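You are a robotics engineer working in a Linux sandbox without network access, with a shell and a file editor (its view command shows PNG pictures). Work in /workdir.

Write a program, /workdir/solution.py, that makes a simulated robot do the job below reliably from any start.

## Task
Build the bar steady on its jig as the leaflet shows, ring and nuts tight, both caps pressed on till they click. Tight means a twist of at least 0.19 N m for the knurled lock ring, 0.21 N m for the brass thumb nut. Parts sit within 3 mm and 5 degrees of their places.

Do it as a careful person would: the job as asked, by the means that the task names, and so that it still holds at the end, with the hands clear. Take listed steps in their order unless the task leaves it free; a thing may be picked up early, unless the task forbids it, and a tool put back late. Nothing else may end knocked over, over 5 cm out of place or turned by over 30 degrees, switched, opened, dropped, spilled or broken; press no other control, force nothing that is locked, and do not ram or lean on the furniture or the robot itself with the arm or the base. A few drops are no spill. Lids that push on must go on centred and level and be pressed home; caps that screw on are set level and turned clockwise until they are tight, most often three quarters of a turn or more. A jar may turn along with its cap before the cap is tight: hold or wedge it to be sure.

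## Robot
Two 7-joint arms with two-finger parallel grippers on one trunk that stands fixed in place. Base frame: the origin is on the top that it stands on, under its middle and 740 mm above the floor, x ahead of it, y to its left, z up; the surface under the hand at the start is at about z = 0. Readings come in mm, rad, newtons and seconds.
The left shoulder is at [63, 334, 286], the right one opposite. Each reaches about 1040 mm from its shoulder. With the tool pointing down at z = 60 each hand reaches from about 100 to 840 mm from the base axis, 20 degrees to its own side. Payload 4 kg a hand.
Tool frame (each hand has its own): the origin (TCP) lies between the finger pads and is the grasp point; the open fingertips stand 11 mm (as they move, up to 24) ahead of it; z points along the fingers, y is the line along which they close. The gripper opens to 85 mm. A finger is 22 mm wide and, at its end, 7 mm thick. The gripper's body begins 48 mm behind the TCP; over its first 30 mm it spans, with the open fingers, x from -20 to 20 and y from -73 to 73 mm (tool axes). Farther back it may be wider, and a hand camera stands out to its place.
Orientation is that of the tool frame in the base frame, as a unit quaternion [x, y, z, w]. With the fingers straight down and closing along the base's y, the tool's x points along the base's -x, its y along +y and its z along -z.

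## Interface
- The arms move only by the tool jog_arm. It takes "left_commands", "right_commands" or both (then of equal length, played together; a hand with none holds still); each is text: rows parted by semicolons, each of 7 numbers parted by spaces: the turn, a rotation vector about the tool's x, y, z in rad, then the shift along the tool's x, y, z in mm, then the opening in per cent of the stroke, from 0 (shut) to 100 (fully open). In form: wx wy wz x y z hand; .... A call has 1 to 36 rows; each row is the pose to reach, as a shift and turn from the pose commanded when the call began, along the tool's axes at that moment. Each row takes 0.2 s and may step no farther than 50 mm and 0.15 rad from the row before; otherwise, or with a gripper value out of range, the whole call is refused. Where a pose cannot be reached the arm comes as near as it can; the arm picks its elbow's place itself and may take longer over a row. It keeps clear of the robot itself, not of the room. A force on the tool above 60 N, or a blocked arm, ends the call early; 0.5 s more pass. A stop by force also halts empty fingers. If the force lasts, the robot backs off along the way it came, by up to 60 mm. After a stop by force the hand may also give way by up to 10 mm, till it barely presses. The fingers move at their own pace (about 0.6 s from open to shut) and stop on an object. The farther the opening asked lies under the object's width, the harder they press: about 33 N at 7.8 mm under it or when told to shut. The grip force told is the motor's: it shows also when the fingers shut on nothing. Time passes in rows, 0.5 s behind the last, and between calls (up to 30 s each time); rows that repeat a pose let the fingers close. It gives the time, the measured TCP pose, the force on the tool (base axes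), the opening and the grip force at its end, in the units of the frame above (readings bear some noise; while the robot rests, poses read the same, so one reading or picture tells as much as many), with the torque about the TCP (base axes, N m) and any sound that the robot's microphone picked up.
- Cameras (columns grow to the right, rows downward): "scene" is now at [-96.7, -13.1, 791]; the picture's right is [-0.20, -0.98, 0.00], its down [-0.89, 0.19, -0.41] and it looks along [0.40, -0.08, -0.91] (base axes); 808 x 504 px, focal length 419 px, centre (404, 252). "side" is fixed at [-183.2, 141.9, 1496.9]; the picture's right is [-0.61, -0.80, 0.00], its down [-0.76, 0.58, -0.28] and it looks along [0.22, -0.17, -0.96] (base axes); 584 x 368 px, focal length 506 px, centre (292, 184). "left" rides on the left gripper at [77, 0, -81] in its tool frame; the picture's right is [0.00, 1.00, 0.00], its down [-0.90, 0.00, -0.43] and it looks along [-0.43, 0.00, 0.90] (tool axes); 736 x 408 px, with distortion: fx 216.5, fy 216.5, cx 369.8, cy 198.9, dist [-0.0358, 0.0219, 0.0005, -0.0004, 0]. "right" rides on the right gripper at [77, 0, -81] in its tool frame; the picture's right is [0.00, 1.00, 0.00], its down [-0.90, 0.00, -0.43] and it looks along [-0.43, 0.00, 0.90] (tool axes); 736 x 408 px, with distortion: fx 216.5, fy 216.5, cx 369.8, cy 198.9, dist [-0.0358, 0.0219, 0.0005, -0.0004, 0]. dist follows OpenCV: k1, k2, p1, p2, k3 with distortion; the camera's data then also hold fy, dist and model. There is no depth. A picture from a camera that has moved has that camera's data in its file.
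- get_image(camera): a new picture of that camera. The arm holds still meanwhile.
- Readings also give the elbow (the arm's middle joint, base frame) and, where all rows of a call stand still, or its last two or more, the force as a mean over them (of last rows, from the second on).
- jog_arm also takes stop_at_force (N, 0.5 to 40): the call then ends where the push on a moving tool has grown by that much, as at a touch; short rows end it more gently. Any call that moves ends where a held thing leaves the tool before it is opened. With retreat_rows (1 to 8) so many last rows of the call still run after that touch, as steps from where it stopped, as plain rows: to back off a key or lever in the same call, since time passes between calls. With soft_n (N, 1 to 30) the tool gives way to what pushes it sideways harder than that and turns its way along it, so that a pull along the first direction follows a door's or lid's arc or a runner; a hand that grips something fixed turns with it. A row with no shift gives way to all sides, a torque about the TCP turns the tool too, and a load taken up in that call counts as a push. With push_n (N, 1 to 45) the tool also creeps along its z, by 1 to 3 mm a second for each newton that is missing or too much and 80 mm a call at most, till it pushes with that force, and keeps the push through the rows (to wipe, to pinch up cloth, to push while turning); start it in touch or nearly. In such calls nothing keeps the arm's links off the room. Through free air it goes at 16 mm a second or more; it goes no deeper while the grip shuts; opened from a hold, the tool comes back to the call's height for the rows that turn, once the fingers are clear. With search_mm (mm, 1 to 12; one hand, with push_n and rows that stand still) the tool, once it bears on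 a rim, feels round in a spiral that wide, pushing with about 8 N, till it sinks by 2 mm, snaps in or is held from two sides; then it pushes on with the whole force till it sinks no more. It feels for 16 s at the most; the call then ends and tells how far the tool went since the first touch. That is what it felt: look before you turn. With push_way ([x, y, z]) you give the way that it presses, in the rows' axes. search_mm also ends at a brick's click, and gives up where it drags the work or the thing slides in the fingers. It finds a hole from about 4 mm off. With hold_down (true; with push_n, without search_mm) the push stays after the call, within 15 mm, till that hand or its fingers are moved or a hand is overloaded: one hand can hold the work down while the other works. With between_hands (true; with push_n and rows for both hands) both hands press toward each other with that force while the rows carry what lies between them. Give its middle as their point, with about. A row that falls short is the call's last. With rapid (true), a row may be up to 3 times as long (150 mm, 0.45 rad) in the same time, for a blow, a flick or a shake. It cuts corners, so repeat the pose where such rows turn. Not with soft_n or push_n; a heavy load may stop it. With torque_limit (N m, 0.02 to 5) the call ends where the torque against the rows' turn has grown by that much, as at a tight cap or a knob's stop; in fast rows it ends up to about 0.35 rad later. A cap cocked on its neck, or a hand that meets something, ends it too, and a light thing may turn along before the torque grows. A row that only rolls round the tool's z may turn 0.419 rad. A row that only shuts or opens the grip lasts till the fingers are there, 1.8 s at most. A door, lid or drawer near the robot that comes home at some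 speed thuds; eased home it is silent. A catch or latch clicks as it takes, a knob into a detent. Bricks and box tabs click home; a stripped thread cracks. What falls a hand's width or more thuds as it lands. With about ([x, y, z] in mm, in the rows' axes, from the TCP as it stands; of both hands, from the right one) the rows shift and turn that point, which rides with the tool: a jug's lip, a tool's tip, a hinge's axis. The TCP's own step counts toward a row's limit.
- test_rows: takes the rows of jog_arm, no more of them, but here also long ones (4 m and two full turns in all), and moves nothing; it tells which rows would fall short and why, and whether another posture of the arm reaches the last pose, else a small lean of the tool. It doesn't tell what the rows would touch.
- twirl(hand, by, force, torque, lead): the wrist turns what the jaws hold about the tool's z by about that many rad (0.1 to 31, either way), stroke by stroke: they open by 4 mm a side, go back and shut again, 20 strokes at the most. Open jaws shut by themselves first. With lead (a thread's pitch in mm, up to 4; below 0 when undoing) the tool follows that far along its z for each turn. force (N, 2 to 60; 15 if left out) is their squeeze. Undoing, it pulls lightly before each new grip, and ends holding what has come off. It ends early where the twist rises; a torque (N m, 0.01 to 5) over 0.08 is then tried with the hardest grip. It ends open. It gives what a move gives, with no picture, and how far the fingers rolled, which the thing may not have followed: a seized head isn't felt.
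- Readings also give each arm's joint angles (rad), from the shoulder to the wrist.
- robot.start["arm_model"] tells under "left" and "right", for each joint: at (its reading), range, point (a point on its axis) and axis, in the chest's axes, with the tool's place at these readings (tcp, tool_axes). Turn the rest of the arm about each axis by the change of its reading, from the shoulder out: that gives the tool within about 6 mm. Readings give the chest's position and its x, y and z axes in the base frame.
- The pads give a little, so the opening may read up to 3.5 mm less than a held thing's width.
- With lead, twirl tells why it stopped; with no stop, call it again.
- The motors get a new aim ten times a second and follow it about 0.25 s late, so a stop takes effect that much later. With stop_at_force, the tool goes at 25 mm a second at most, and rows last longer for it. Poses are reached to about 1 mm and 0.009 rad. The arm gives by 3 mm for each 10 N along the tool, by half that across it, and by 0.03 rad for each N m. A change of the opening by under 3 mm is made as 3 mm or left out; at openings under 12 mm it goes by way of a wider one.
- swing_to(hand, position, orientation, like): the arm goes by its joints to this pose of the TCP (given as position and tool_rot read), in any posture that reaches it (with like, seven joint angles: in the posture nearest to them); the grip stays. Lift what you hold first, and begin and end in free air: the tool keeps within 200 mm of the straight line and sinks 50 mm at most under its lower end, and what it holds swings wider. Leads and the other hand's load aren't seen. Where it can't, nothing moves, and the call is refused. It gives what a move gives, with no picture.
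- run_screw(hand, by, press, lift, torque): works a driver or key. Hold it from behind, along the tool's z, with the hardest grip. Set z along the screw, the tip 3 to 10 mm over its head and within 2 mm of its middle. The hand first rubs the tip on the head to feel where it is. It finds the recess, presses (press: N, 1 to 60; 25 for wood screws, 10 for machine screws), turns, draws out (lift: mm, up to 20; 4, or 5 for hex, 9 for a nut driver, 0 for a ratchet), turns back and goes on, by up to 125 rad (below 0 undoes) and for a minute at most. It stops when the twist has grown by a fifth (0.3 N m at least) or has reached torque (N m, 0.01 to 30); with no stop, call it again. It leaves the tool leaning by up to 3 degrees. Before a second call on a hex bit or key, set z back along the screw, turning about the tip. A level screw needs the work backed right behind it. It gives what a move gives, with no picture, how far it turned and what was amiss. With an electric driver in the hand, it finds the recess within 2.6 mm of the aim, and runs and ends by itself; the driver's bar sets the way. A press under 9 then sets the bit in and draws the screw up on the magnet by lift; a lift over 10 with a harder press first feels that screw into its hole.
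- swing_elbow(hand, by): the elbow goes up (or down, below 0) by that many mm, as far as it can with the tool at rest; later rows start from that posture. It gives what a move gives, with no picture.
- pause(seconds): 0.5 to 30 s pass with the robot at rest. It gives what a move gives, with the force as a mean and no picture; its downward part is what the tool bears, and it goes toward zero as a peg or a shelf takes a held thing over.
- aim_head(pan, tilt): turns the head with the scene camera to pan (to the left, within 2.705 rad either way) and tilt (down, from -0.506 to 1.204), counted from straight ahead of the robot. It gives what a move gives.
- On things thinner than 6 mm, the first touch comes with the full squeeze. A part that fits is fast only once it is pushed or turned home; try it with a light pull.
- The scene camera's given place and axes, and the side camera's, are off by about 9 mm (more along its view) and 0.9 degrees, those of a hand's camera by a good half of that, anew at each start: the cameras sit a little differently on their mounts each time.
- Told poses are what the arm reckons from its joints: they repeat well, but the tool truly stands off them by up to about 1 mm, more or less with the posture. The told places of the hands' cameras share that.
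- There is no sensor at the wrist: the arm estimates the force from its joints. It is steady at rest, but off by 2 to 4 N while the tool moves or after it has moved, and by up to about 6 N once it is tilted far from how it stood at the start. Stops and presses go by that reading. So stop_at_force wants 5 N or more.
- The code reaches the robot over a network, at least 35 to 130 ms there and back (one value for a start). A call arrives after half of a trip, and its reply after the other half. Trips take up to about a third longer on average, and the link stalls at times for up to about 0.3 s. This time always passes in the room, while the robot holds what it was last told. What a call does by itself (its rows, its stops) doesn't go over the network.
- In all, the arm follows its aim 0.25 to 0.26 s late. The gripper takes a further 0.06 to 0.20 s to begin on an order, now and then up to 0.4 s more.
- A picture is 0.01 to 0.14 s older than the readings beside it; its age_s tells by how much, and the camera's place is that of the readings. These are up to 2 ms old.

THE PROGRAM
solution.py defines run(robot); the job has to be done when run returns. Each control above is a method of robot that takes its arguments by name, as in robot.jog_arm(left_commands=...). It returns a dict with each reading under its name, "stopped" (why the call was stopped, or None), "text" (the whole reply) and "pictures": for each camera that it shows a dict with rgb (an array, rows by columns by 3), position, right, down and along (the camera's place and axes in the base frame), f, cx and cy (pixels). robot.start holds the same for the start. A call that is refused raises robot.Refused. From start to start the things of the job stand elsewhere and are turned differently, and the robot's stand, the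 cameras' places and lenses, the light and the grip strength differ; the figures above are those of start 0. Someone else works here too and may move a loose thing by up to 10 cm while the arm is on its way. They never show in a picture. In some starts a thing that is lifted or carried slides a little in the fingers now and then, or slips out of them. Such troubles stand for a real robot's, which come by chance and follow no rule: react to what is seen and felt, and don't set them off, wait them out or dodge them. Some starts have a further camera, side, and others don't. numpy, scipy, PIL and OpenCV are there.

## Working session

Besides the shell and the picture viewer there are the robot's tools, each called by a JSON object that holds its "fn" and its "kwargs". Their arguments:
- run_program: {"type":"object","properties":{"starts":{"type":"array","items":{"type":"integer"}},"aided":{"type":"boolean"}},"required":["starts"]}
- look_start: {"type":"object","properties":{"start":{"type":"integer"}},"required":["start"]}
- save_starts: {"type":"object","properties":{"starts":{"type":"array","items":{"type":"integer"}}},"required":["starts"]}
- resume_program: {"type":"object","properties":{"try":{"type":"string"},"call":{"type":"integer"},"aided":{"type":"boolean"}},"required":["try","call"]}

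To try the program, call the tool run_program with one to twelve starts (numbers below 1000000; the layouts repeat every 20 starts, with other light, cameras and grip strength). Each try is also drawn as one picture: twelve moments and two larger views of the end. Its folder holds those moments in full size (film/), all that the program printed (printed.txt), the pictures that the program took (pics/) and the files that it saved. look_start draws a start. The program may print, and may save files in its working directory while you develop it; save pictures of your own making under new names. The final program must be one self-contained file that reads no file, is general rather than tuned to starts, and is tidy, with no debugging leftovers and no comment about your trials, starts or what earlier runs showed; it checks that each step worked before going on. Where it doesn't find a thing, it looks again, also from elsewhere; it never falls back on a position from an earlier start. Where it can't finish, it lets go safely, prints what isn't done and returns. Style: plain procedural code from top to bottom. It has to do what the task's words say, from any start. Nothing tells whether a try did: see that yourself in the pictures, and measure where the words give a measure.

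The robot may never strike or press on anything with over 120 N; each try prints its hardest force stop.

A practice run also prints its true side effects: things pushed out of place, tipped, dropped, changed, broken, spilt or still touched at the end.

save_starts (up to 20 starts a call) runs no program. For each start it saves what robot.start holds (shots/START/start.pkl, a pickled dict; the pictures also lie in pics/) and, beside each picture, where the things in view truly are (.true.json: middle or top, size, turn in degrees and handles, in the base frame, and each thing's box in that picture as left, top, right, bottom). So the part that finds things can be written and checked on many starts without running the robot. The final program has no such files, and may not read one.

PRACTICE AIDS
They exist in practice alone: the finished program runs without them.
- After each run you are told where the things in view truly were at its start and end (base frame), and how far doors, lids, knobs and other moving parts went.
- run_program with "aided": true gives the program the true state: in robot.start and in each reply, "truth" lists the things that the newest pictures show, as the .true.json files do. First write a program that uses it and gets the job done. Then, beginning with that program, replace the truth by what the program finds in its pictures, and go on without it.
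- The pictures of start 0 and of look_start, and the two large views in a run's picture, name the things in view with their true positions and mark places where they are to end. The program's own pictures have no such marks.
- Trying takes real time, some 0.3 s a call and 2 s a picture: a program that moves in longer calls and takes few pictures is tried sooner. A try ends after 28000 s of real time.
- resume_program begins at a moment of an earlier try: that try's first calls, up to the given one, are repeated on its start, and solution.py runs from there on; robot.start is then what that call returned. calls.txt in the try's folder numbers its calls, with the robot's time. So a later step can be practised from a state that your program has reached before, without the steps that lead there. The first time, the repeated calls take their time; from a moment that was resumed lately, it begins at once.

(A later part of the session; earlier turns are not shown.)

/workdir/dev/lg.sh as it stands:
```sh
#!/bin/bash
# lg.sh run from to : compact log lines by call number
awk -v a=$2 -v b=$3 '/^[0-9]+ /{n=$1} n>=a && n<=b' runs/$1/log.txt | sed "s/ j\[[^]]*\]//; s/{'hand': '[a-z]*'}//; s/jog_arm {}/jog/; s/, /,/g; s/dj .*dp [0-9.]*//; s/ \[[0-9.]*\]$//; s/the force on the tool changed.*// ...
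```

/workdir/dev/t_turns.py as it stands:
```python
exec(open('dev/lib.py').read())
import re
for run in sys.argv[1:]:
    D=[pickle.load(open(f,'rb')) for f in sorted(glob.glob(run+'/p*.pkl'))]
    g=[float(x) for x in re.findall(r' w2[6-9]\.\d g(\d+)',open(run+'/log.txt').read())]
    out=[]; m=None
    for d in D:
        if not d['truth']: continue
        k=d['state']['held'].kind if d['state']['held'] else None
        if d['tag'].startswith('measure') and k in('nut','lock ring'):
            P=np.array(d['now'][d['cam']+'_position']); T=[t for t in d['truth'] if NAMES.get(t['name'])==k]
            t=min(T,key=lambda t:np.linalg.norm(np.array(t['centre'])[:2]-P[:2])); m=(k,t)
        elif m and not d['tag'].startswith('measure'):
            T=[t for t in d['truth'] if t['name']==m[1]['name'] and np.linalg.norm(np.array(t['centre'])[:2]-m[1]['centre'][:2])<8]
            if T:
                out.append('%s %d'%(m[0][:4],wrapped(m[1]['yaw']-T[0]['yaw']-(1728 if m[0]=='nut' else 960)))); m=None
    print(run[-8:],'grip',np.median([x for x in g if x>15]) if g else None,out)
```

```bash
cd /workdir; cat dev/sm.sh; dev/sm.sh 029_start63 "lock ring" | head -90
```

```text
#!/bin/bash
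# sm.sh RUN [from-pattern]: compact story
awk '/^[0-9]+ /{n=$1} /get_image/{match($0,/ p[0-9][0-9][0-9]/); p=substr($0,RSTART+1,4)} /^>> (do_step|pick_up|set_down|look_for|put_on|reach_for)|^!! do_step|^## (DROP|examine|top|tamp)/{print n,p,$0}' runs/$1/log.txt | sed 's/  */ /g; s/\[ /[/g' | awk -v pat="${2:-.}" '$0~pat{on=1} on' | cut -c1-170
156 p038 >> do_step lock ring 
156 p038 >> pick_up lock ring right h366 t-30 c4.0 s
166 p040 >> put_on lock ring right h90 t-30 c5.9 s165
221 p041 !! do_step: the lock ring is gone from its thread
222 p041 >> do_step lock ring 
230 p045 ## examine lock ring near=[192.05 -60.82 13.25] pose=[246.5 -90.86 19.81 118.52] lean=20.12 merit=0.33
245 p050 ## examine lock ring near=[381.24 3.7 10.34] pose=[369.05 -18.95 34.11 -92.08] lean=180.0 merit=0.23
251 p053 ## examine lock ring near=[231.39 15.64 8. ] pose=[270.21 -36.75 25.7 70.49] lean=37.1 merit=0.28
259 p056 ## examine lock ring near=[33.48 -36.29 8. ] pose=[-14.55 -16.77 47.98 -132.81] lean=61.31 merit=0.37
271 p060 ## examine lock ring near=[406.47 -108.22 14.19] pose=[352.21 -105.48 31.27 -31.92] lean=55.16 merit=0.34
278 p063 ## examine lock ring near=[313.08 14.56 8. ] pose=[320.66 -13.59 33.83 88.13] lean=62.73 merit=0.23
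290 p067 ## examine lock ring near=[206.56 -85.85 20. ] pose=[287.7 -96.88 19.55 -78.58] lean=19.41 merit=0.4
290 p067 !! do_step: neither hand can take the lock ring where it lies
290 p067 >> do_step lock ring 
290 p067 >> look_for lock ring 
303 p071 ## examine lock ring near=[374.31 -21.2 20. ] pose=[319.01 -88.35 15.84 48.2 ] lean=0.0 merit=0.4
303 p071 >> pick_up lock ring left h213 t30 c6.7 s
311 p071 !! do_step: the lock ring slipped out of the fingers
313 p071 >> do_step lock ring 
331 p077 ## examine lock ring near=[254.64 -105.66 20. ] pose=[269.42 -116.04 44.83 5.1 ] lean=128.9 merit=0.38
338 p080 ## examine lock ring near=[302.23 15.82 8. ] pose=[325.21 -35.57 31.33 -141.28] lean=19.48 merit=0.28
345 p083 ## examine lock ring near=[32.48 -35.22 8. ] pose=[-13.97 -18.69 50.37 -139.34] lean=63.33 merit=0.38
358 p087 ## examine lock ring near=[405.58 -143.54 14. ] pose=[363.58 -93.82 12. 9.88] lean=0.0 merit=0.35
370 p090 ## examine lock ring near=[35.43 35.63 8. ] pose=[41.03 0.81 20.82 179.68] lean=59.62 merit=0.34
378 p092 ## examine lock ring near=[8.53 44.64 8. ] pose=[1.18 29.39 61.19 69.32] lean=140.33 merit=0.45
378 p092 !! do_step: neither hand can take the lock ring where it lies
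378 p092 >> do_step lock ring 
378 p092 >> look_for lock ring 
390 p096 ## examine lock ring near=[374.31 -21.2 20. ] pose=[319.49 -86.27 17.28 3.65] lean=0.0 merit=0.4
390 p096 >> pick_up lock ring left h259 t15 c5.6 s
398 p096 !! do_step: the lock ring slipped out of the fingers
400 p096 >> do_step lock ring 
408 p100 ## examine lock ring near=[230.47 10.82 18.29] pose=[284.03 -51.51 40.26 -58.81] lean=154.13 merit=0.4
408 p100 >> pick_up lock ring left h-59 t0 c2.2 s
417 p100 !! do_step: the fingers did not close on the middle of the lock ring
417 p100 >> do_step lock ring 
433 p106 ## examine lock ring near=[313.64 13.79 8.54] pose=[323.27 -13.3 33.66 87.35] lean=62.18 merit=0.24
439 p109 ## examine lock ring near=[374.31 -21.2 20. ] pose=[318.77 -83.88 19.3 55.79] lean=18.74 merit=0.39
439 p109 >> pick_up lock ring right h56 t0 c3.7 s
453 p109 !! do_step: the fingers did not close on the middle of the lock ring
453 p109 >> do_step lock ring 
465 p113 ## examine lock ring near=[186.85 -162.51 8. ] pose=[256.25 -166.3 31.25 -151.53] lean=25.44 merit=0.4
465 p113 >> pick_up lock ring left h-152 t0 c0.0 s
474 p113 !! do_step: the fingers did not close on the middle of the lock ring
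474 p113 >> do_step lock ring 
490 p119 ## examine lock ring near=[374.31 -21.2 20. ] pose=[317.71 -81.7 30. -121.06] lean=180.0 merit=0.38
490 p119 >> pick_up lock ring right h104 t-30 c7.9 s
504 p119 !! do_step: the fingers did not close on the middle of the lock ring
```

```bash
cd /workdir; python3 dev/t_turns.py runs/029_start* 2>&1 | tail -60; grep -n "REFUSED" -B4 -A3 runs/029_start67/log.txt | cut -c1-260 | head -80
```

```text
Traceback (most recent call last):
  File "/workdir/dev/t_turns.py", line 9, in <module>
    k=d['state']['held'].kind if d['state']['held'] else None
                                 ~~~~~~~~~~^^^^^^^^
KeyError: 'held'
882-## check nut miss=[ 0.29 -0.65  0.06 -0.  ] share=0.95
883->> do_step nut 
884->> pick_up  nut  left h-119 t0 c3.9 s
885->> come_close  nut left h-119 t0 c3.9 s
886:737 swing_to REFUSED {'hand': 'left', 'position': [177.81457730006966, -350.04535247371876, 116.76435635925625], 'like': [1.3972086515017414, 1.1209686832628059, 0.0, 0.5858893510329204, 9.596564166702848e-05, 1.4348020307507108, 0.6794561337370282], 'orie
887-738 swing_to {'hand': 'left'} l t1287.8 [220.2, -316.6, 118.9] F[1.7, 0.9, -2.0] M[-0.11, 0.26, 0.21] w38.4 g0 j[ 1.31  1.04 -0.03  0.76  0.02  1.35  0.87] dj 0.03 dp 0.4 [2.1]
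888:738 swing_to REFUSED {'hand': 'left', 'position': [177.81457730006966, -350.04535247371876, 116.76435635925625], 'like': [1.3972086515017414, 1.1209686832628059, 0.0, 0.5858893510329204, 9.596564166702848e-05, 1.4348020307507108, 0.6794561337370282], 'orie
889-739 swing_to {'hand': 'left'} l t1289.5 [254.3, -340.1, 146.8] F[0.4, 0.9, -0.5] M[-0.19, -0.08, -0.12] w38.4 g0 j[ 1.28  1.16 -0.02  0.41  0.01  1.58  0.85] dj 0.02 dp 0.8 [0.8]
890:739 swing_to REFUSED {'hand': 'left', 'position': [177.81457730006966, -350.04535247371876, 116.76435635925625], 'like': [1.3972086515017414, 1.1209686832628059, 0.0, 0.5858893510329204, 9.596564166702848e-05, 1.4348020307507108, 0.6794561337370282], 'orie
891-740 swing_to {'hand': 'left'} l t1290.8 [247.9, -333.0, 143.6] F[0.8, -2.1, 0.3] M[0.36, -0.05, 0.09] w38.4 g0 j[ 1.28  1.11 -0.02  0.52  0.01  1.51  0.82] dj 0.02 dp 0.6 [0.5]
892:740 swing_to REFUSED {'hand': 'left', 'position': [177.81457730006966, -350.04535247371876, 116.76435635925625], 'like': [1.3972086515017414, 1.1209686832628059, 0.0, 0.5858893510329204, 9.596564166702848e-05, 1.4348020307507108, 0.6794561337370282], 'orie
893-!! come_close: the left arm does not take the way
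894-!! pick_up: the left arm does not take the way
895-!! do_step: the left arm does not take the way
896->> do_step nut 
897->> pick_up  nut  left h-74 t0 c3.7 s
898->> come_close  nut left h-74 t0 c3.7 s
899:740 swing_to REFUSED {'hand': 'left', 'position': [177.81457730006966, -350.04535247371876, 116.76435635925625], 'like': [1.39709553763136, 1.1208228758208891, 0.0, 0.5862125056236422, 9.594082807762305e-05, 1.4346246720954694, -0.10582876967122301], 'orie
900-741 swing_to {'hand': 'left'} l t1293.6 [193.3, -332.3, 128.0] F[-0.1, -0.5, -1.3] M[0.18, -0.07, -0.03] w38.4 g0 j[ 1.37  1.06  0.    0.69 -0.    1.4   0.26] dj 0.00 dp 0.4 [1.1]
901:741 swing_to REFUSED {'hand': 'left', 'position': [177.81457730006966, -350.04535247371876, 116.76435635925625], 'like': [1.39709553763136, 1.1208228758208891, 0.0, 0.5862125056236422, 9.594082807762305e-05, 1.4346246720954694, -0.10582876967122301], 'orie
902-742 swing_to {'hand': 'left'} l t1295.6 [197.5, -250.2, 144.7] F[0.1, -0.8, 1.5] M[0.09, -0.17, -0.07] w38.4 g0 j[ 1.33  0.81 -0.01  1.15  0.    1.18 -0.06] dj 0.01 dp 0.6 [0.9]
903:742 swing_to REFUSED {'hand': 'left', 'position': [177.81457730006966, -350.04535247371876, 116.76435635925625], 'like': [1.39709553763136, 1.1208228758208891, 0.0, 0.5862125056236422, 9.594082807762305e-05, 1.4346246720954694, -0.10582876967122301], 'orie
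904-743 swing_to {'hand': 'left'} l t1297.2 [215.8, -304.9, 134.5] F[1.0, -0.5, 0.1] M[0.06, 0.15, 0.07] w38.4 g0 j[ 1.33  0.98  0.    0.83 -0.    1.33 -0.08] dj 0.01 dp 1.0 [0.7]
905:743 swing_to REFUSED {'hand': 'left', 'position': [177.81457730006966, -350.04535247371876, 116.76435635925625], 'like': [1.39709553763136, 1.1208228758208891, 0.0, 0.5862125056236422, 9.594082807762305e-05, 1.4346246720954694, -0.10582876967122301], 'orie
906-!! come_close: the left arm does not take the way
907-!! pick_up: the left arm does not take the way
908-!! do_step: the left arm does not take the way
```

```bash
cd /workdir; grep -n "REFUSED" runs/029_start67/log.txt | cut -c1-60,380-900 | head -20; grep -n "REFUSED" runs/029_start60/log.txt | cut -c1-140,380-900 | head; cat dev/t_turns.py; cat dev/rec.py
```

```text
886:737 swing_to REFUSED {'hand': 'left', 'position': [177.8
888:738 swing_to REFUSED {'hand': 'left', 'position': [177.8
890:739 swing_to REFUSED {'hand': 'left', 'position': [177.8
892:740 swing_to REFUSED {'hand': 'left', 'position': [177.8
899:740 swing_to REFUSED {'hand': 'left', 'position': [177.8
901:741 swing_to REFUSED {'hand': 'left', 'position': [177.8
903:742 swing_to REFUSED {'hand': 'left', 'position': [177.8
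905:743 swing_to REFUSED {'hand': 'left', 'position': [177.8
499:402 swing_to REFUSED {'hand': 'right', 'position': [218.3569647803492, -165.19916133313757, 121.89731081671425], 'like': [0.723364736454nothing moved
500:402 swing_to REFUSED {'hand': 'right', 'position': [264.5282534460513, -256.4712286005048, 101.72137934465138], 'like': [0.3693259971229thing moved
501:402 swing_to REFUSED {'hand': 'right', 'position': [281.4727304267293, -215.08879378373211, 121.27187906194717], 'like': [0.472757989194; nothing moved
502:402 swing_to REFUSED {'hand': 'right', 'position': [206.26785969572143, -210.2667573129938, 97.23045981621152], 'like': [0.6097497831478othing moved
exec(open('dev/lib.py').read())
import re
for run in sys.argv[1:]:
    D=[pickle.load(open(f,'rb')) for f in sorted(glob.glob(run+'/p*.pkl'))]
    g=[float(x) for x in re.findall(r' w2[6-9]\.\d g(\d+)',open(run+'/log.txt').read())]
    out=[]; m=None
    for d in D:
        if not d['truth']: continue
        k=d['state']['held'].kind if d['state']['held'] else None
        if d['tag'].startswith('measure') and k in('nut','lock ring'):
            P=np.array(d['now'][d['cam']+'_position']); T=[t for t in d['truth'] if NAMES.get(t['name'])==k]
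            t=min(T,key=lambda t:np.linalg.norm(np.array(t['centre'])[:2]-P[:2])); m=(k,t)
        elif m and not d['tag'].startswith('measure'):
            T=[t for t in d['truth'] if t['name']==m[1]['name'] and np.linalg.norm(np.array(t['centre'])[:2]-m[1]['centre'][:2])<8]
            if T:
                out.append('%s %d'%(m[0][:4],wrapped(m[1]['yaw']-T[0]['yaw']-(1728 if m[0]=='nut' else 960)))); m=None
    print(run[-8:],'grip',np.median([x for x in g if x>15]) if g else None,out)


# ================================================================ DEV
import pickle, time
np.set_printoptions(precision=2, suppress=True, linewidth=200)
NAMES={'bronze sleeve':'sleeve','blue steady housing':'housing','ball bearing':'bearing','black spacer ring':'spacer','short link':'link','knurled lock ring':'lock ring','brass thumb nut':'nut','yellow dust cap':'yellow cap','red grease cap':'red cap'}
def true_thing(t):
    k=NAMES[t['name']]; p=np.array([*t['centre'][:2],t['foot_top_z'][0],t['yaw']],float)
    if k=='housing':
        p[3]+=90; p[:3]=from_frame(p,[-12,0,0])
    return thing_at(k,p)
class Rec:
    def __init__(s, robot):
        s.r=robot; s.start=robot.start; s.Refused=robot.Refused; s.n=0; s.k=0; s.tag=''; s.truth=robot.start.get('truth'); s.log=open('log.txt','w'); s.t=0
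        s.keep(robot.start,'start')
    def keep(s,r,tag):
        for cam,p in r.get('pictures',{}).items():
            q=dict(p); q['png']=cv2.imencode('.png',q.pop('rgb'))[1]
            now=getattr(job,'now',r)
            pickle.dump(dict(cam=cam,pic=q,truth=r.get('truth'),tag=tag,call=s.n,now={k:v for k,v in now.items() if k not in('pictures','text','truth','arm_model')},
                 jig=getattr(job,'jig',None),leaflet=getattr(job,'leaflet',None),fix=dict(getattr(job,'fix',{})),state={k:(np.packbits(v) if k in('bare','unseen') else v) for k,v in vars(job).items() if k not in('robot','now','chance')}),open('p%03d.pkl'%s.k,'wb')); s.k+=1
    def __getattr__(s,name):
        def call(**kw):
            t0=time.time()
            try: r=getattr(s.r,name)(**kw)
            except s.Refused as e:
                s.log.write('%d %s REFUSED %s %s\n'%(s.n,name,kw,e)); s.log.flush(); print('REFUSED',name,e); raise
            s.n+=1
            if 'truth' in r and r.get('pictures'): s.truth=r['truth']
            if name in('get_image','aim_head'): s.keep(r,s.tag)
            h=kw.get('hand') or ('left' if 'left_commands' in kw else 'right')
            line='%d %s %s'%(s.n,name,{k:v for k,v in kw.items() if 'commands' not in k and k not in('like','orientation','position')})
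            if name=='get_image': line+=' p%03d %s'%(s.k-1,s.tag)
            elif name=='test_rows': line+=' '+r['text'][:200]
            elif h+'_position' in r:
                line+=' %s t%.1f %s F%s M%s w%.1f g%.0f j%s'%(h[0],r['time'],r[h+'_position'],r[h+'_ft_force'],r[h+'_moment'],r[h+'_width'],r[h+'_finger_force'],np.array(r[h+'_joint angles']))
                if 'like' in kw: line+=' dj %.2f dp %.1f'%(np.abs(np.array(kw['like'])-r[h+'_joint angles']).max(),np.linalg.norm(np.array(kw['position'])-r[h+'_position']))
                ex={k[:70]:(v[:160] if isinstance(v,str) else v) for k,v in r.items() if not k.startswith(('left_','right_','chest','head','left j','right j')) and k not in ('time','text','truth','pictures') and v is not None}
                if ex: line+=' '+str(ex)
            s.log.write(line+' [%.1f]\n'%(time.time()-t0)); s.log.flush()
            return r
        return call
```

```bash
cd /workdir; dev/lg.sh 029_start63 160 223 230
```

```text
160 test_rows {} every row is in reach
161 jog r t280.6 [151.7,-154.7,89.4] F[-1.7,-0.4,0.6] M[0.42,-0.34,-0.14] w78.3 g0
162 jog_arm {'stop_at_force': 7} r t283.9 [116.4,-158.0,29.3] F[-1.4,1.3,2.0] M[-0.09,-0.19,0.19] w78.3 g0
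163 jog_arm {'stop_at_force': 7} r t284.9 [115.1,-159.4,23.4] F[-2.3,1.2,-0.1] M[-0.15,-0.25,0.05] w78.3 g0
164 jog r t286.6 [115.0,-159.3,23.4] F[-0.8,0.4,0.3] M[-0.07,-0.09,-0.04] w55.9 g42
165 get_image {'camera': 'right'} p040 pick_up  lock ring 
## grip lock ring shift=0.34 share=0.78
166 jog r t287.8 [145.8,-155.7,80.5] F[-2.9,1.0,-2.2] M[-0.04,-0.52,-0.14] w55.9 g42
>> put_on lock ring  right h90 t-30 c5.9 s165
167 swing_to  r t290.9 [296.2,-137.6,151.9] F[-5.4,1.0,-4.3] M[-0.21,-0.71,0.26] w55.9 g42 
168 swing_to  r t291.9 [310.4,-98.5,129.8] F[-2.2,-0.1,-2.0] M[0.23,-0.38,-0.07] w55.9 g42 
169 jog r t292.7 [310.3,-98.2,123.3] F[-3.2,-0.7,-0.3] M[0.25,-0.3,-0.29] w55.9 g41
>> measure right 
170 get_image {'camera': 'right'} p041 measure right
## measure lock ring slide=0.11 share=0.96 jig=[ 0.21 -0.4  -0.04  0.09]
171 jog r t293.7 [311.2,-98.7,109.8] F[-3.0,0.8,0.8] M[0.13,-0.34,-0.17] w55.9 g42
172 jog_arm {'stop_at_force': 7} r t296.0 [311.3,-99.4,84.3] F[-3.1,0.6,-1.2] M[0.05,-0.35,0.05] w55.9 g42 {'stopped': "stopped in row 7 (right hand): 
173 jog_arm {'stop_at_force': 7} r t297.0 [311.3,-99.5,84.3] F[-3.2,0.6,-3.4] M[0.07,-0.55,0.02] w55.9 g42 {'stopped': "stopped in row 1 (right hand): 
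## touch lock ring miss=[ 0.42 -0.71 -0.45] sounds=
>> screw_on lock ring  right h90 t-30 c5.9 s165
174 jog r t301.6 [313.2,-110.8,84.6] F[-2.4,6.2,-1.5] M[-0.1,-0.01,-0.02] w55.5 g42
175 jog r t303.5 [313.3,-110.8,84.7] F[-0.5,0.3,1.0] M[-0.18,0.0,-0.07] w66.1 g0
176 jog r t308.1 [311.2,-98.9,84.2] F[-4.1,0.8,-0.8] M[-0.1,-0.71,0.18] w66.1 g0
177 jog r t309.0 [311.2,-100.0,83.3] F[-4.4,0.5,-0.7] M[-0.02,-0.77,0.17] w66.1 g0
178 jog r t310.9 [311.0,-99.6,83.8] F[-2.1,0.3,0.4] M[0.02,-0.54,0.31] w55.9 g42
179 jog r t315.5 [312.8,-111.3,84.3] F[-1.9,6.0,3.6] M[-0.02,0.26,-0.12] w55.5 g40
180 jog r t316.9 [312.9,-111.3,84.3] F[0.0,2.1,0.9] M[-0.32,0.26,-0.1] w66.1 g0
181 jog r t321.5 [311.4,-99.8,82.5] F[-3.2,-1.5,1.1] M[0.25,-0.33,-0.17] w66.1 g0
182 jog r t322.3 [311.1,-99.7,83.6] F[-2.8,-1.0,0.2] M[0.11,-0.33,-0.06] w66.1 g0
183 jog r t324.0 [311.1,-99.3,82.6] F[-3.8,0.0,-0.4] M[-0.07,-0.59,-0.09] w56.6 g41
184 jog r t328.6 [313.0,-112.3,84.0] F[-2.4,3.3,5.2] M[-0.06,-0.16,-0.14] w55.5 g38
185 jog r t330.1 [313.0,-112.3,84.0] F[-1.0,1.2,0.1] M[0.0,-0.16,-0.22] w66.1 g0
186 jog r t334.7 [311.7,-99.9,82.6] F[-2.1,-0.4,0.5] M[-0.04,-0.18,0.0] w66.1 g0
187 jog r t335.5 [310.3,-99.0,81.7] F[-3.3,-1.3,1.6] M[0.13,-0.38,0.13] w66.1 g0
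188 jog r t337.0 [310.9,-99.0,81.9] F[-1.7,0.7,0.0] M[-0.14,-0.17,-0.06] w56.6 g42
189 jog r t341.6 [313.2,-113.1,83.4] F[-0.1,1.1,6.6] M[-0.44,0.1,-0.17] w55.5 g37
190 jog r t343.0 [313.3,-113.1,83.4] F[-0.4,1.7,1.0] M[-0.4,0.04,-0.15] w66.1 g0
191 jog r t347.7 [310.3,-98.9,81.1] F[-1.8,0.6,0.9] M[0.12,-0.26,-0.18] w66.1 g0
192 jog r t348.5 [311.6,-100.2,82.1] F[-1.9,0.3,0.1] M[0.01,-0.18,-0.14] w66.1 g0
193 jog r t350.4 [311.6,-99.9,82.5] F[-3.1,-0.6,2.5] M[0.0,-0.34,0.04] w56.6 g41
194 jog r t355.0 [313.2,-112.7,83.8] F[-1.6,3.5,7.8] M[-0.42,0.06,-0.15] w55.5 g37
195 jog r t356.4 [313.3,-112.7,83.8] F[-0.7,1.9,-0.4] M[-0.34,0.0,-0.26] w66.1 g0
196 jog r t361.1 [311.2,-100.1,81.0] F[-4.8,0.6,0.2] M[-0.09,-0.64,0.1] w66.1 g0
197 jog r t361.9 [311.6,-100.2,81.1] F[-3.5,0.8,1.1] M[-0.05,-0.51,-0.02] w66.1 g0
198 jog r t363.6 [311.6,-100.1,81.4] F[-3.0,-0.9,-0.8] M[-0.09,-0.29,0.07] w57.4 g41
199 jog r t368.1 [313.4,-113.8,82.9] F[-0.5,1.0,6.0] M[0.0,0.36,0.03] w55.5 g35
200 jog r t369.6 [313.4,-113.8,82.9] F[1.2,2.1,-1.2] M[-0.08,0.32,0.02] w66.1 g0
201 jog r t374.2 [311.6,-99.5,80.2] F[-3.0,-0.1,-1.4] M[-0.21,-0.57,0.0] w66.1 g0
202 jog r t375.0 [311.3,-99.6,80.3] F[-3.8,0.8,0.3] M[-0.14,-0.72,0.03] w66.1 g0
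203 jog r t376.5 [311.4,-99.5,80.4] F[-3.8,0.8,0.4] M[-0.13,-0.88,-0.05] w57.8 g41
204 jog r t381.1 [313.5,-114.4,82.1] F[0.3,-0.4,4.6] M[-0.13,0.08,0.45] w55.5 g35
205 jog r t382.5 [313.6,-114.4,82.1] F[-0.7,1.7,0.3] M[-0.11,0.04,-0.28] w66.5 g0
206 jog r t387.1 [311.8,-100.0,80.1] F[-4.7,-0.5,-0.9] M[-0.03,-0.51,0.28] w66.5 g0
207 jog r t387.9 [311.4,-99.3,80.8] F[-3.6,-0.7,-1.0] M[-0.09,-0.39,0.21] w66.5 g0
208 jog r t389.4 [311.1,-99.0,80.8] F[-3.2,-0.4,-1.3] M[-0.14,-0.22,0.06] w57.4 g42
209 jog r t394.0 [313.8,-113.9,82.4] F[-0.6,0.8,6.8] M[-0.23,-0.24,0.69] w55.5 g42
210 jog r t395.4 [313.7,-114.0,82.3] F[-3.1,1.4,0.9] M[-0.17,-0.29,-0.27] w66.5 g0
211 jog r t396.6 [315.3,-112.2,81.1] F[-2.6,1.9,-0.5] M[-0.24,-0.4,-0.16] w66.5 g0
212 jog r t397.8 [316.6,-110.3,81.3] F[-1.4,0.6,-0.5] M[0.09,-0.11,-0.24] w66.5 g0
213 jog r t399.0 [318.1,-107.7,80.9] F[-2.0,0.7,0.6] M[0.1,-0.36,-0.1] w66.5 g0
214 jog r t400.3 [318.1,-105.7,81.1] F[-2.2,-0.2,-0.6] M[0.03,-0.3,-0.18] w66.5 g0
215 jog r t401.5 [317.0,-102.4,80.7] F[-2.5,-0.7,-0.2] M[0.1,-0.19,-0.02] w66.5 g0
216 jog r t402.7 [315.7,-100.9,80.8] F[-1.4,-0.6,-1.1] M[-0.05,-0.18,0.11] w66.5 g0
217 jog r t403.9 [313.2,-99.3,81.3] F[-3.0,-1.0,0.4] M[0.51,-0.41,-0.09] w66.5 g0
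218 jog r t405.1 [310.9,-99.0,81.7] F[-3.7,-1.5,0.7] M[0.12,-0.42,-0.05] w66.5 g0
219 jog r t405.9 [311.7,-100.5,79.5] F[-3.8,1.0,-0.7] M[-0.17,-0.37,-0.01] w66.5 g0
220 jog r t407.6 [311.4,-100.5,79.4] F[-5.1,0.4,-0.6] M[-0.12,-0.73,0.19] w58.1 g42
221 jog r t408.6 [311.4,-100.4,79.4] F[-4.4,0.2,-0.5] M[0.0,-0.44,0.1] w80.6 g0
!! screw_on: the lock ring is gone from its thread
!! do_step: the lock ring is gone from its thread
222 jog r t409.8 [311.0,-98.8,176.1] F[-4.3,-1.0,-0.5] M[0.11,-0.61,0.08] w80.6 g0
>> do_step lock ring 
>> has_got_on lock ring 
>> look_round lock ring  
223 swing_to  r t412.9 [319.7,-105.1,148.5] F[-4.6,1.8,-1.5] M[-0.1,-0.51,0.09] w80.6 g0 
```

```bash
cd /workdir; sed -n 488,520p runs/029_start60/log.txt | cut -c1-420; grep -n "REFUSED" runs/029_start60/printed.txt | head -3 | cut -c1-400; grep -c REFUSED runs/02[2-9]*/log.txt | grep -v ":0"
```

```text
394 get_image {'camera': 'right'} p051 come_close  link [1.1]
395 jog_arm {} r t742.1 [278.5, -409.7, 125.9] F[-0.2, 2.3, 1.4] M[-0.04, -0.14, 0.08] w46.8 g0 j[-0.15  0.31  0.07  2.25  0.13  0.83 -2.78] [1.2]
396 test_rows {} every row is in reach [0.2]
397 jog_arm {} r t743.1 [274.2, -410.8, 112.3] F[-0.3, 1.0, 2.7] M[-0.04, -0.18, 0.1] w46.8 g0 j[-0.16  0.34  0.07  2.28  0.13  0.77 -2.78] [0.9]
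398 jog_arm {'stop_at_force': 7} r t746.5 [256.8, -414.9, 44.6] F[-2.1, 2.5, 3.4] M[-0.2, -0.49, 0.12] w46.8 g0 j[-0.1   0.53  0.18  2.39  0.08  0.46 -2.71] [3.1]
399 jog_arm {'stop_at_force': 7} r t747.5 [256.7, -415.0, 38.6] F[-1.3, 0.8, 2.5] M[-0.11, -0.21, 0.11] w46.8 g0 j[-0.11  0.55  0.18  2.4   0.07  0.44 -2.71] [1.1]
400 jog_arm {} r t748.8 [256.6, -415.0, 38.6] F[-1.2, 0.7, 2.6] M[-0.08, -0.26, 0.12] w25.2 g20 j[-0.11  0.55  0.18  2.4   0.07  0.44 -2.71] [1.7]
401 get_image {'camera': 'right'} p052 pick_up  link  [1.7]
## grip link shift=0.03 share=0.97
402 jog_arm {} r t750.1 [269.6, -411.7, 94.9] F[-2.5, -0.3, 0.0] M[0.12, -0.46, -0.13] w25.2 g20 j[-0.06  0.38  0.2   2.31  0.07  0.69 -2.71] [3.3]
>> put_on link  right h210 t15 c7.9 s
402 swing_to REFUSED {'hand': 'right', 'position': [218.3569647803492, -165.19916133313757, 121.89731081671425], 'like': [0.7233647364546556, 0.31796659832444085, 0.0, 2.2494820581709742, -0.07629530380725535, 0.8189292295332358, 1.8296037324655052], 'orientation': [0.3156499230419831, 0.9406870282383866, -0.09090226625619242, -0.08491065290710882]} it found no way there; nothing moved
402 swing_to REFUSED {'hand': 'right', 'position': [264.5282534460513, -256.4712286005048, 101.72137934465138], 'like': [0.369325997122981, 0.35507587478274205, 0.0, 2.30465768267233, 0.032491967536895316, 0.7256322285500341, 0.6516323944188924], 'orientation': [0.8593690080670536, 0.49662078033503254, -0.12160939949522823, -0.007991399607166666]} it found no way there; nothing moved
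402 swing_to REFUSED {'hand': 'right', 'position': [281.4727304267293, -215.08879378373211, 121.27187906194717], 'like': [0.4727579891943927, 0.35569947783845635, 0.0, 2.183303508836776, -0.00010515858623794117, 0.847785739534809, 1.0442895071010967], 'orientation': [0.7204001682909115, 0.6827001043066926, -0.11727189083910843, -0.034517658163290846]} it found no way there; nothing moved
402 swing_to REFUSED {'hand': 'right', 'position': [206.26785969572143, -210.2667573129938, 97.23045981621152], 'like': [0.6097497831478962, 0.325613985034344, 0.0, 2.3974265983641114, -0.06832819491922937, 0.6608561189952464, 0.10939161976251555], 'orientation': [0.9389431948440564, 0.32171082201305823, -0.12133634723673915, 0.012857476228421644]} it found no way there; nothing moved
!! put_on: the right arm does not take the way
!! do_step: the right arm does not take the way
>> set_down  
403 swing_to {'hand': 'right'} r t754.9 [308.9, -594.9, 78.2] F[-1.1, 2.3, -1.2] M[-0.32, -0.24, 0.01] w25.2 g20 j[-0.57  0.56  0.06  2.02  0.33  0.7  -2.27] dj 0.06 dp 0.6 [5.2]
404 jog_arm {} r t756.1 [296.5, -601.1, 49.0] F[-2.0, 1.1, -0.1] M[-0.04, -0.31, 0.07] w25.2 g20 j[-0.59  0.61  0.08  2.06  0.35  0.59 -2.25] [2.6]
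405 jog_arm {'stop_at_force': 7} r t758.1 [297.4, -602.3, 26.0] F[0.0, 0.5, 4.9] M[0.12, -0.1, 0.1] w25.2 g20 j[-0.57  0.67  0.11  2.07  0.35  0.53 -2.27] {'stopped': "stopped in row 7 (right hand): the force on the tool changed by as much as was asked; the commanded pose now lies on the row's line, as far along as the tool go", 'stopped in row 7 (right hand)': "the force on the tool changed by as much as was asked; 
406 jog_arm {'stop_at_force': 7} r t759.3 [297.5, -602.2, 26.0] F[0.4, 0.7, 4.3] M[0.08, -0.06, 0.12] w25.2 g20 j[-0.57  0.67  0.11  2.07  0.35  0.53 -2.27] {'stopped': "stopped in row 2 (right hand): the force on the tool changed by as much as was asked; the commanded pose now lies on the row's line, as far along as the tool go", 'stopped in row 2 (right hand)': "the force on the tool changed by as much as was asked
407 jog_arm {} r t760.3 [297.5, -602.2, 26.0] F[0.1, 0.3, 3.7] M[0.06, -0.04, 0.13] w46.8 g0 j[-0.57  0.67  0.11  2.07  0.35  0.53 -2.27] [1.1]
408 jog_arm {} r t761.7 [316.2, -590.8, 110.4] F[-1.4, -0.2, 1.6] M[0.06, -0.32, 0.09] w46.8 g0 j[-0.54  0.49  0.08  1.99  0.28  0.8  -2.21] [1.3]
>> do_step link 
>> pick_up  link  right h210 t15 c1.5 s
>> come_close  link right h210 t15 c1.5 s
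409 swing_to {'hand': 'right'} r t762.6 [316.3, -590.8, 114.9] F[-0.9, 1.3, 1.2] M[0.05, -0.16, 0.13] w46.8 g0 j[-0.56  0.48  0.05  1.98  0.29  0.81 -2.23] dj 0.05 dp 0.6 [0.8]
410 get_image {'camera': 'right'} p053 come_close  link [0.9]
411 jog_arm {} r t763.9 [316.2, -590.7, 114.7] F[-1.0, 1.1, 1.1] M[0.06, -0.16, 0.12] w46.8 g0 j[-0.56  0.48  0.05  1.98  0.29  0.81 -2.23] [1.0]
412 test_rows {} every row is in reach [0.2]
413 jog_arm {} r t764.9 [312.7, -593.3, 100.0] F[-1.4, 0.1, 2.7] M[0.04, -0.28, -0.01] w46.8 g0 j[-0.56  0.51  0.06  2.    0.3   0.76 -2.23] [0.8]
414 jog_arm {'stop_at_force': 7} r t768.4 [298.0, -602.1, 32.7] F[-2.4, 0.0, 3.2] M[0.0, -0.55, 0.02] w46.8 g0 j[-0.56  0.66  0.12  2.07  0.33  0.55 -2.25] [3.0]
2:REFUSED swing_to it found no way there; nothing moved
3:REFUSED swing_to it found no way there; nothing moved
4:REFUSED swing_to it found no way there; nothing moved
runs/024_start23/log.txt:1
runs/024_start26/log.txt:1
runs/024_start29/log.txt:1
runs/026_start40/log.txt:1
runs/026_start41/log.txt:1
runs/026_start52/log.txt:2
runs/026_start57/log.txt:1
runs/029_start60/log.txt:4
runs/029_start67/log.txt:8
```

```bash
cd /workdir; sed -i "s/k=d\['state'\]\['held'\].kind if d\['state'\]\['held'\] else None/k=d['state']['held'].kind if d['state'].get('held') else None/" dev/t_turns.py; python3 dev/t_turns.py runs/029_start* 2>&1 | tail -60; for s in 64 66 67 76; do awk '/>> screw_on lock/{on=1} /## check lock/{on=0} on' runs/029_start$s/log.txt | grep -o ' w5[0-9.]* g[0-9]*' | tr -d '\n'; echo; done
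```

```text
_start60 grip 20.0 ['lock 121', 'nut 32', 'nut 27', 'nut 27']
_start61 grip 31.0 ['lock 120', 'nut 34', 'nut 32', 'nut 32']
_start62 grip 40.0 ['lock 121', 'nut 38', 'nut 36', 'nut 36']
_start63 grip None ['lock 121']
_start64 grip 22.0 ['lock 121', 'nut 26', 'nut 24', 'nut 23']
_start65 grip None []
_start66 grip 31.0 ['lock 120', 'nut 35', 'nut 33', 'nut 33']
_start67 grip 35.0 ['lock 120', 'nut 40', 'nut 34', 'nut 33']
_start68 grip 41.0 ['lock 121', 'nut 37', 'nut 41', 'nut 35']
_start69 grip None []
_start76 grip 24.0 ['lock 120', 'nut 32', 'nut 30', 'nut 29']
_start79 grip 31.0 ['lock 121', 'nut 37', 'nut 33', 'nut 37']
 w56.0 g22 w56.0 g22 w56.0 g21 w56.0 g22 w56.0 g21 w56.0 g21 w55.6 g22 w55.6 g21 w55.6 g22 w55.6 g21 w55.6 g21 w55.6 g22 w56.0 g22 w56.0 g20 w56.0 g20 w57.5 g22 w56.0 g21 w55.6 g20 w56.0 g20 w55.6 g20 w56.0 g20 w56.0 g20 w55.6 g20 w56.0 g21 w56.0 g21 w56.0 g21 w55.6 g20 w56.0 g20 w55.6 g20 w56.0 g20 w56.0 g21 w55.6 g20 w56.0 g20 w56.0 g20 w56.0 g20 w55.6 g19 w56.0 g20 w55.6 g20 w55.6 g20 w56.0 g20 w55.6 g19 w56.0 g20 w56.0 g20 w56.0 g21 w55.6 g21 w56.0 g20 w55.6 g20 w55.6 g21 w56.0 g20 w55.6 g20 w56.0 g21 w57.5 g22 w56.0 g20 w55.6 g20 w56.0 g20 w55.6 g20 w56.0 g20 w56.0 g20 w55.6 g20 w56.0 g20 w56.0 g21 w56.0 g22 w55.6 g21 w56.0 g21 w55.6 g21 w55.6 g21 w56.0 g20 w55.6 g20 w56.0 g22
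 w55.5 g31 w55.5 g30 w55.5 g31 w55.5 g30 w55.5 g31 w55.5 g30 w55.5 g31 w55.5 g30 w55.5 g31 w56.1 g29 w55.5 g28 w56.7 g30 w56.1 g28 w56.4 g29 w56.1 g28 w56.1 g30 w55.5 g28 w56.1 g29 w55.5 g29 w55.5 g29 w56.1 g29 w55.5 g28 w56.1 g29 w56.1 g29 w56.4 g30 w55.5 g28 w56.1 g29 w56.1 g29 w55.5 g29 w56.1 g28 w55.5 g29 w56.1 g29 w56.1 g28
 w55.9 g34 w55.9 g35 w55.9 g35 w55.9 g35 w55.9 g34 w55.9 g35 w55.9 g35 w55.9 g35 w55.9 g34 w55.9 g35 w55.9 g35 w56.4 g33 w55.9 g33 w55.9 g33 w55.9 g33 w55.9 g34 w55.6 g33 w55.9 g34 w55.9 g33 w55.6 g33 w55.9 g34 w55.6 g33 w55.6 g33 w55.9 g34 w55.9 g34 w55.6 g33 w55.9 g34 w55.9 g34 w55.6 g33 w55.9 g34 w55.6 g33 w55.6 g32 w55.9 g34
 w56.0 g24 w56.0 g24 w56.0 g24 w56.0 g24 w56.0 g24 w56.0 g23 w56.0 g24 w56.0 g24 w56.0 g23 w56.0 g23 w56.0 g24 w55.6 g24 w56.0 g23 w56.0 g24 w56.0 g23 w56.0 g24 w55.6 g23 w55.6 g23 w56.0 g24 w55.6 g22 w56.0 g24 w56.0 g24 w55.6 g22 w56.0 g23 w56.0 g24 w55.6 g23 w55.6 g23 w56.0 g24 w55.6 g22 w56.0 g23 w56.0 g24 w55.6 g22 w56.0 g23
```

```bash
cd /workdir; dev/sm.sh 029_start62 "do_step nut" | head -40; cat dev/m_tilt0.py; cat dev/m_full.py; cat dev/lib.py; cat dev/t_exam.py; cat dev/exam.sh
```

```text
418 p061 >> do_step nut 
418 p061 >> pick_up nut left h-38 t30 c3.2 s
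433 p063 !! do_step: the nut is not held as its place needs
433 p063 >> set_down 
439 p063 >> do_step nut 
439 p063 >> pick_up nut left h733 t0 c0.3 s
449 p065 >> put_on nut left h46 t0 c2.0 s165
591 p067 >> do_step nut 
591 p067 >> pick_up nut right h287 t-15 c2.5 s
604 p068 >> set_down 
610 p068 >> pick_up nut right h330 t0 c0.0 s
620 p070 >> put_on nut right h76 t0 c2.0 s165
762 p072 >> do_step nut 
762 p072 >> pick_up nut right h195 t0 c0.0 s
773 p074 >> put_on nut right h46 t0 c2.5 s165
914 p076 >> do_step red cap 
914 p076 >> pick_up red cap left h189 t30 c4.7 s
929 p078 >> put_on red cap left h1 t30 c6.7 s
940 p080 >> do_step yellow cap 
940 p080 >> pick_up yellow cap left h-94 t30 c3.6 s
951 p082 >> put_on yellow cap left h271 t30 c5.9 s
import os,re
SEED=int(re.search(r'start(\d+)',os.getcwd()).group(1))
FORCE={60:15,61:-15,62:30,63:-30}.get(SEED)
if FORCE:
    _pl=placings_for
    def placings_for(step):
        global TILTS
        old=TILTS
        if not step.in_bore: TILTS=(FORCE,0)
        try: return _pl(step)
        finally: TILTS=old
if SEED in (65,69):
    STEPS[:]=STEPS[:2]+STEPS[6:9]; TODO=STEPS[2:]; RNG=np.random.default_rng(SEED)
    _put=put_on
    def put_on(step,hold):
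        if any(s is step for s in TODO):
            TODO[:]=[s for s in TODO if s is not step]
            hand=hold.hand; seat=place_of(step,job.jig,step.seat); inner=step.pose.copy(); r=about_z(step.pose[3]-90)
            p=from_frame(job.jig,r@[RNG.uniform(36,42),RNG.uniform(-5,20),0]); seat[:2]=p[:2]
            pl,ax=tool_for(hold,seat,72); go(hand,pl+40*UP,ax); move(hand,pl,ax); set_opening(hand,45)
            trace('DROP',step.kind); job.astray=held_pose()[:3]; job.held=None; move(hand,pl+50*UP,ax)
            raise Trouble('dropped')
        return _put(step,hold)
def trace(what,kind='',**kw):
    line='## %s %s '%(what,kind)+' '.join('%s=%s'%(k,np.round(v,2) if not isinstance(v,str) else v) for k,v in kw.items())
    job.robot.log.write(line+'\n'); job.robot.log.flush()
def tagged(name):
    f=globals()[name]
    def g(*a,**k):
        old=job.robot.tag; job.robot.tag=name+' '+' '.join(x if isinstance(x,str) else getattr(x,'kind','') for x in a)
        job.robot.log.write('>> '+job.robot.tag+' '+' '.join('%s h%.0f t%.0f c%.1f s%s'%(x.hand,x.heading,x.tilt,x.cost,getattr(x,'stroke','')) for x in a if hasattr(x,'cost'))+'\n')
        try: return f(*a,**k)
        except Trouble as e:
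            job.robot.log.write('!! %s: %s\n'%(name,e)); raise
        finally: job.robot.tag=old
    globals()[name]=g
for n in ('calibrate','look_for','come_close','pick_up','set_down','put_on','measure','check','screw_on','do_step','examine','look_round','has_got_on','reach_for','is_upside_down','look_from_above','drag_out'): tagged(n)
real_run=run
def run(robot):
    rb=Rec(robot)
    try: real_run(rb)
    finally:
        if hasattr(job,'now'): print('built',len(job.built),'t',job.now['time'],'calls',rb.n)
import pickle,json,time,sys,glob,os
exec(''.join(open(f).read() for f in sorted(glob.glob('/workdir/src/p*.py'))))
exec(open('/workdir/dev/rec.py').read())
sys.path.insert(0,'/workdir/dev'); from mont import mont
def loadp(f):
    d=pickle.load(open(f,'rb')); d['pic']['rgb']=cv2.imdecode(d['pic']['png'],1); d['file']=f; return d
def allp(pat,tag=''):
    out=[]
    for f in sorted(glob.glob(pat)):
        d=pickle.load(open(f,'rb'))
        if d['tag'].startswith(tag): out.append(loadp(f))
    return out
def crop(im,c,r=60,k=2):
    x,y=int(c[0]),int(c[1]); p=cv2.copyMakeBorder(im,r,r,r,r,cv2.BORDER_CONSTANT)
    x=np.clip(x,0,im.shape[1]-1); y=np.clip(y,0,im.shape[0]-1)
    return cv2.resize(p[y:y+2*r,x:x+2*r],None,fx=k,fy=k,interpolation=cv2.INTER_CUBIC)
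def setup(d):
    s=int(d['file'].split('start')[1].split('/')[0])
    st=pickle.load(open(f'/workdir/shots/{s%20}/start.pkl','rb'))
    if not hasattr(job,'arms'): begin(SimpleNamespace(start=st))
    job.now=d['now']; job.jig=d['jig']; job.leaflet=d['leaflet']
def mkview(d,fix=None):
    setup(d); v=view_of(d['pic'],fix); add_plain_layers(v)
    return without(v,own_hand(d['cam'])) if d['cam'] in HANDS else v
def calib(run,show=False):
    out={}
    for h in HANDS:
        D=[d for d in allp(run+'/p*.pkl','jig') if d['cam']==h]
        V=[mkview(d) for d in D]; R=[find_jig(v,d['jig']) for v,d in zip(V,D)]
        ok=[k for k,r in enumerate(R) if r[1]>0.5]
        if not ok: continue
        fix,jig,share=fit_camera([V[k] for k in ok],[R[k][0] for k in ok]); out[h]=(fix,jig)
        if show: print(run,h,np.array([r[1] for r in R]),'fix',np.degrees(fix[:3]),fix[3:6],'%.4f'%fix[6],'jig',jig,'%.2f'%share)
    return out
def restore(d):
    v=mkview(d,d['fix'][d['cam']]); st=dict(d['state']); job.fix=d['fix']
    for k in ('built','loose'): st[k]=[SimpleNamespace(**{**vars(thing_at(t.kind,t.pose)),**vars(t)}) for t in st[k] or []]
    for k in ('bare','unseen'):
        if k in st: st[k]=np.unpackbits(st[k])[:BENCH[...,0].size].reshape(BENCH.shape[:2]).astype(bool)
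    st['failed']=[f for f in st.get('failed',[]) if not isinstance(f,tuple)]; vars(job).update(st); return v
def rs(x): return str(np.round(x,1)).replace('  ',' ')
# t_exam.py PART NPARTS [kind] : refits all examine calls of some runs
exec(open('dev/lib.py').read())
import re
part,nparts=int(sys.argv[1]),int(sys.argv[2]); only=sys.argv[3] if len(sys.argv)>3 else ''
cases=[]
for log in sorted(sum((glob.glob('runs/%s_start*/log.txt'%r) for r in os.environ.get('RUNS','022 024').split()),[])):
    pics=[]
    for line in open(log):
        if line.startswith('>> examine'): pics=[]
        m=re.search(r'get_image .* p(\d+) examine',line)
        if m: pics.append(int(m.group(1)))
        m=re.match(r'## examine (.*) near=\[([^\]]*)\]',line)
        if m and pics and only in m.group(1): cases.append((os.path.dirname(log),pics,m.group(1),np.array(m.group(2).split(),float)))
seen=set()
for run,pics,kind,near in cases[part::nparts]:
    D=[loadp('%s/p%03d.pkl'%(run,n)) for n in pics]
    T=[t for d in D for t in d['truth'] or [] if NAMES.get(t['name'])==kind]
    views=[]
    for d in D:
        if hasattr(job,'arms'): del job.arms
        v=restore(d); views.append(unexplained(in_colour(v),kind))
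    T=[t for t in T if not any(b.kind==kind and apart(b.pose,np.array(t['centre']))<8 for b in job.built+job.loose)]
    t=min(T,key=lambda t:apart(np.array(t['centre']),near)) if T else None
    if t and apart(np.array(t['centre']),near)>70: t=None
    if kind=='lock ring' and t and level_at(np.array(t['centre'])): near=np.array(t['centre'])+[5,-6,0]
    key=(run,kind,tuple(np.round(near/6)),t['tilt'] if t else 0)
    if key in seen: continue
    seen.add(key)
    t0=time.time(); th,merit=fit_anyhow(views,kind,near); dt=time.time()-t0
    mid=points_of(th,KINDS[kind].high/2*UP)
    if t:
        tilt=t['tilt']; lean=90 if th.on_edge else abs(th.lean)
        if KINDS[kind].either_way: tilt=min(tilt,180-tilt); lean=min(lean,180-lean)
        err=np.linalg.norm(mid-t['centre']); bad=(abs(lean-tilt)>20 and not kind=='housing') or err>(15 if kind=='housing' else 6)
        print('%-10s %s %3d merit %.2f err %4.1f lean %3.0f true %3.0f z%3.0f %s %.0fs'%(kind,run[5:8]+run[-2:],pics[0],merit,err,lean,tilt,t['centre'][2],'BAD' if bad else 'ok',dt),flush=True)
    else: print('%-10s %s %3d merit %.2f NONE'%(kind,run[5:8]+run[-2:],pics[0],merit),flush=True)
#!/bin/bash
export OMP_NUM_THREADS=1 OPENBLAS_NUM_THREADS=1
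python3 dev/t_exam.py 0 2 "$1" > tmp/e0.txt & python3 dev/t_exam.py 1 2 "$1" > tmp/e1.txt; wait
sort tmp/e0.txt tmp/e1.txt > tmp/exam.txt
grep BAD tmp/exam.txt
awk '{k=substr($0,1,10); match($0,/merit -?[0-9.]+/); m=substr($0,RSTART+6,RLENGTH-6)+0; if($0~/NONE/){n[k]++; if(!(k in mx)||m>mx[k])mx[k]=m} else if($0~/ ok /){o[k]++; if(!(k in mn)||m<mn[k])mn[k]=m} else b[k]++; a[k]=1} END{for(k in a) print k,"ok",o[k]+0,"min",mn[k],"bad",b[k]+0,"none",n[k]+0,"max",mx[k]}' tmp/exam.txt | sort
```

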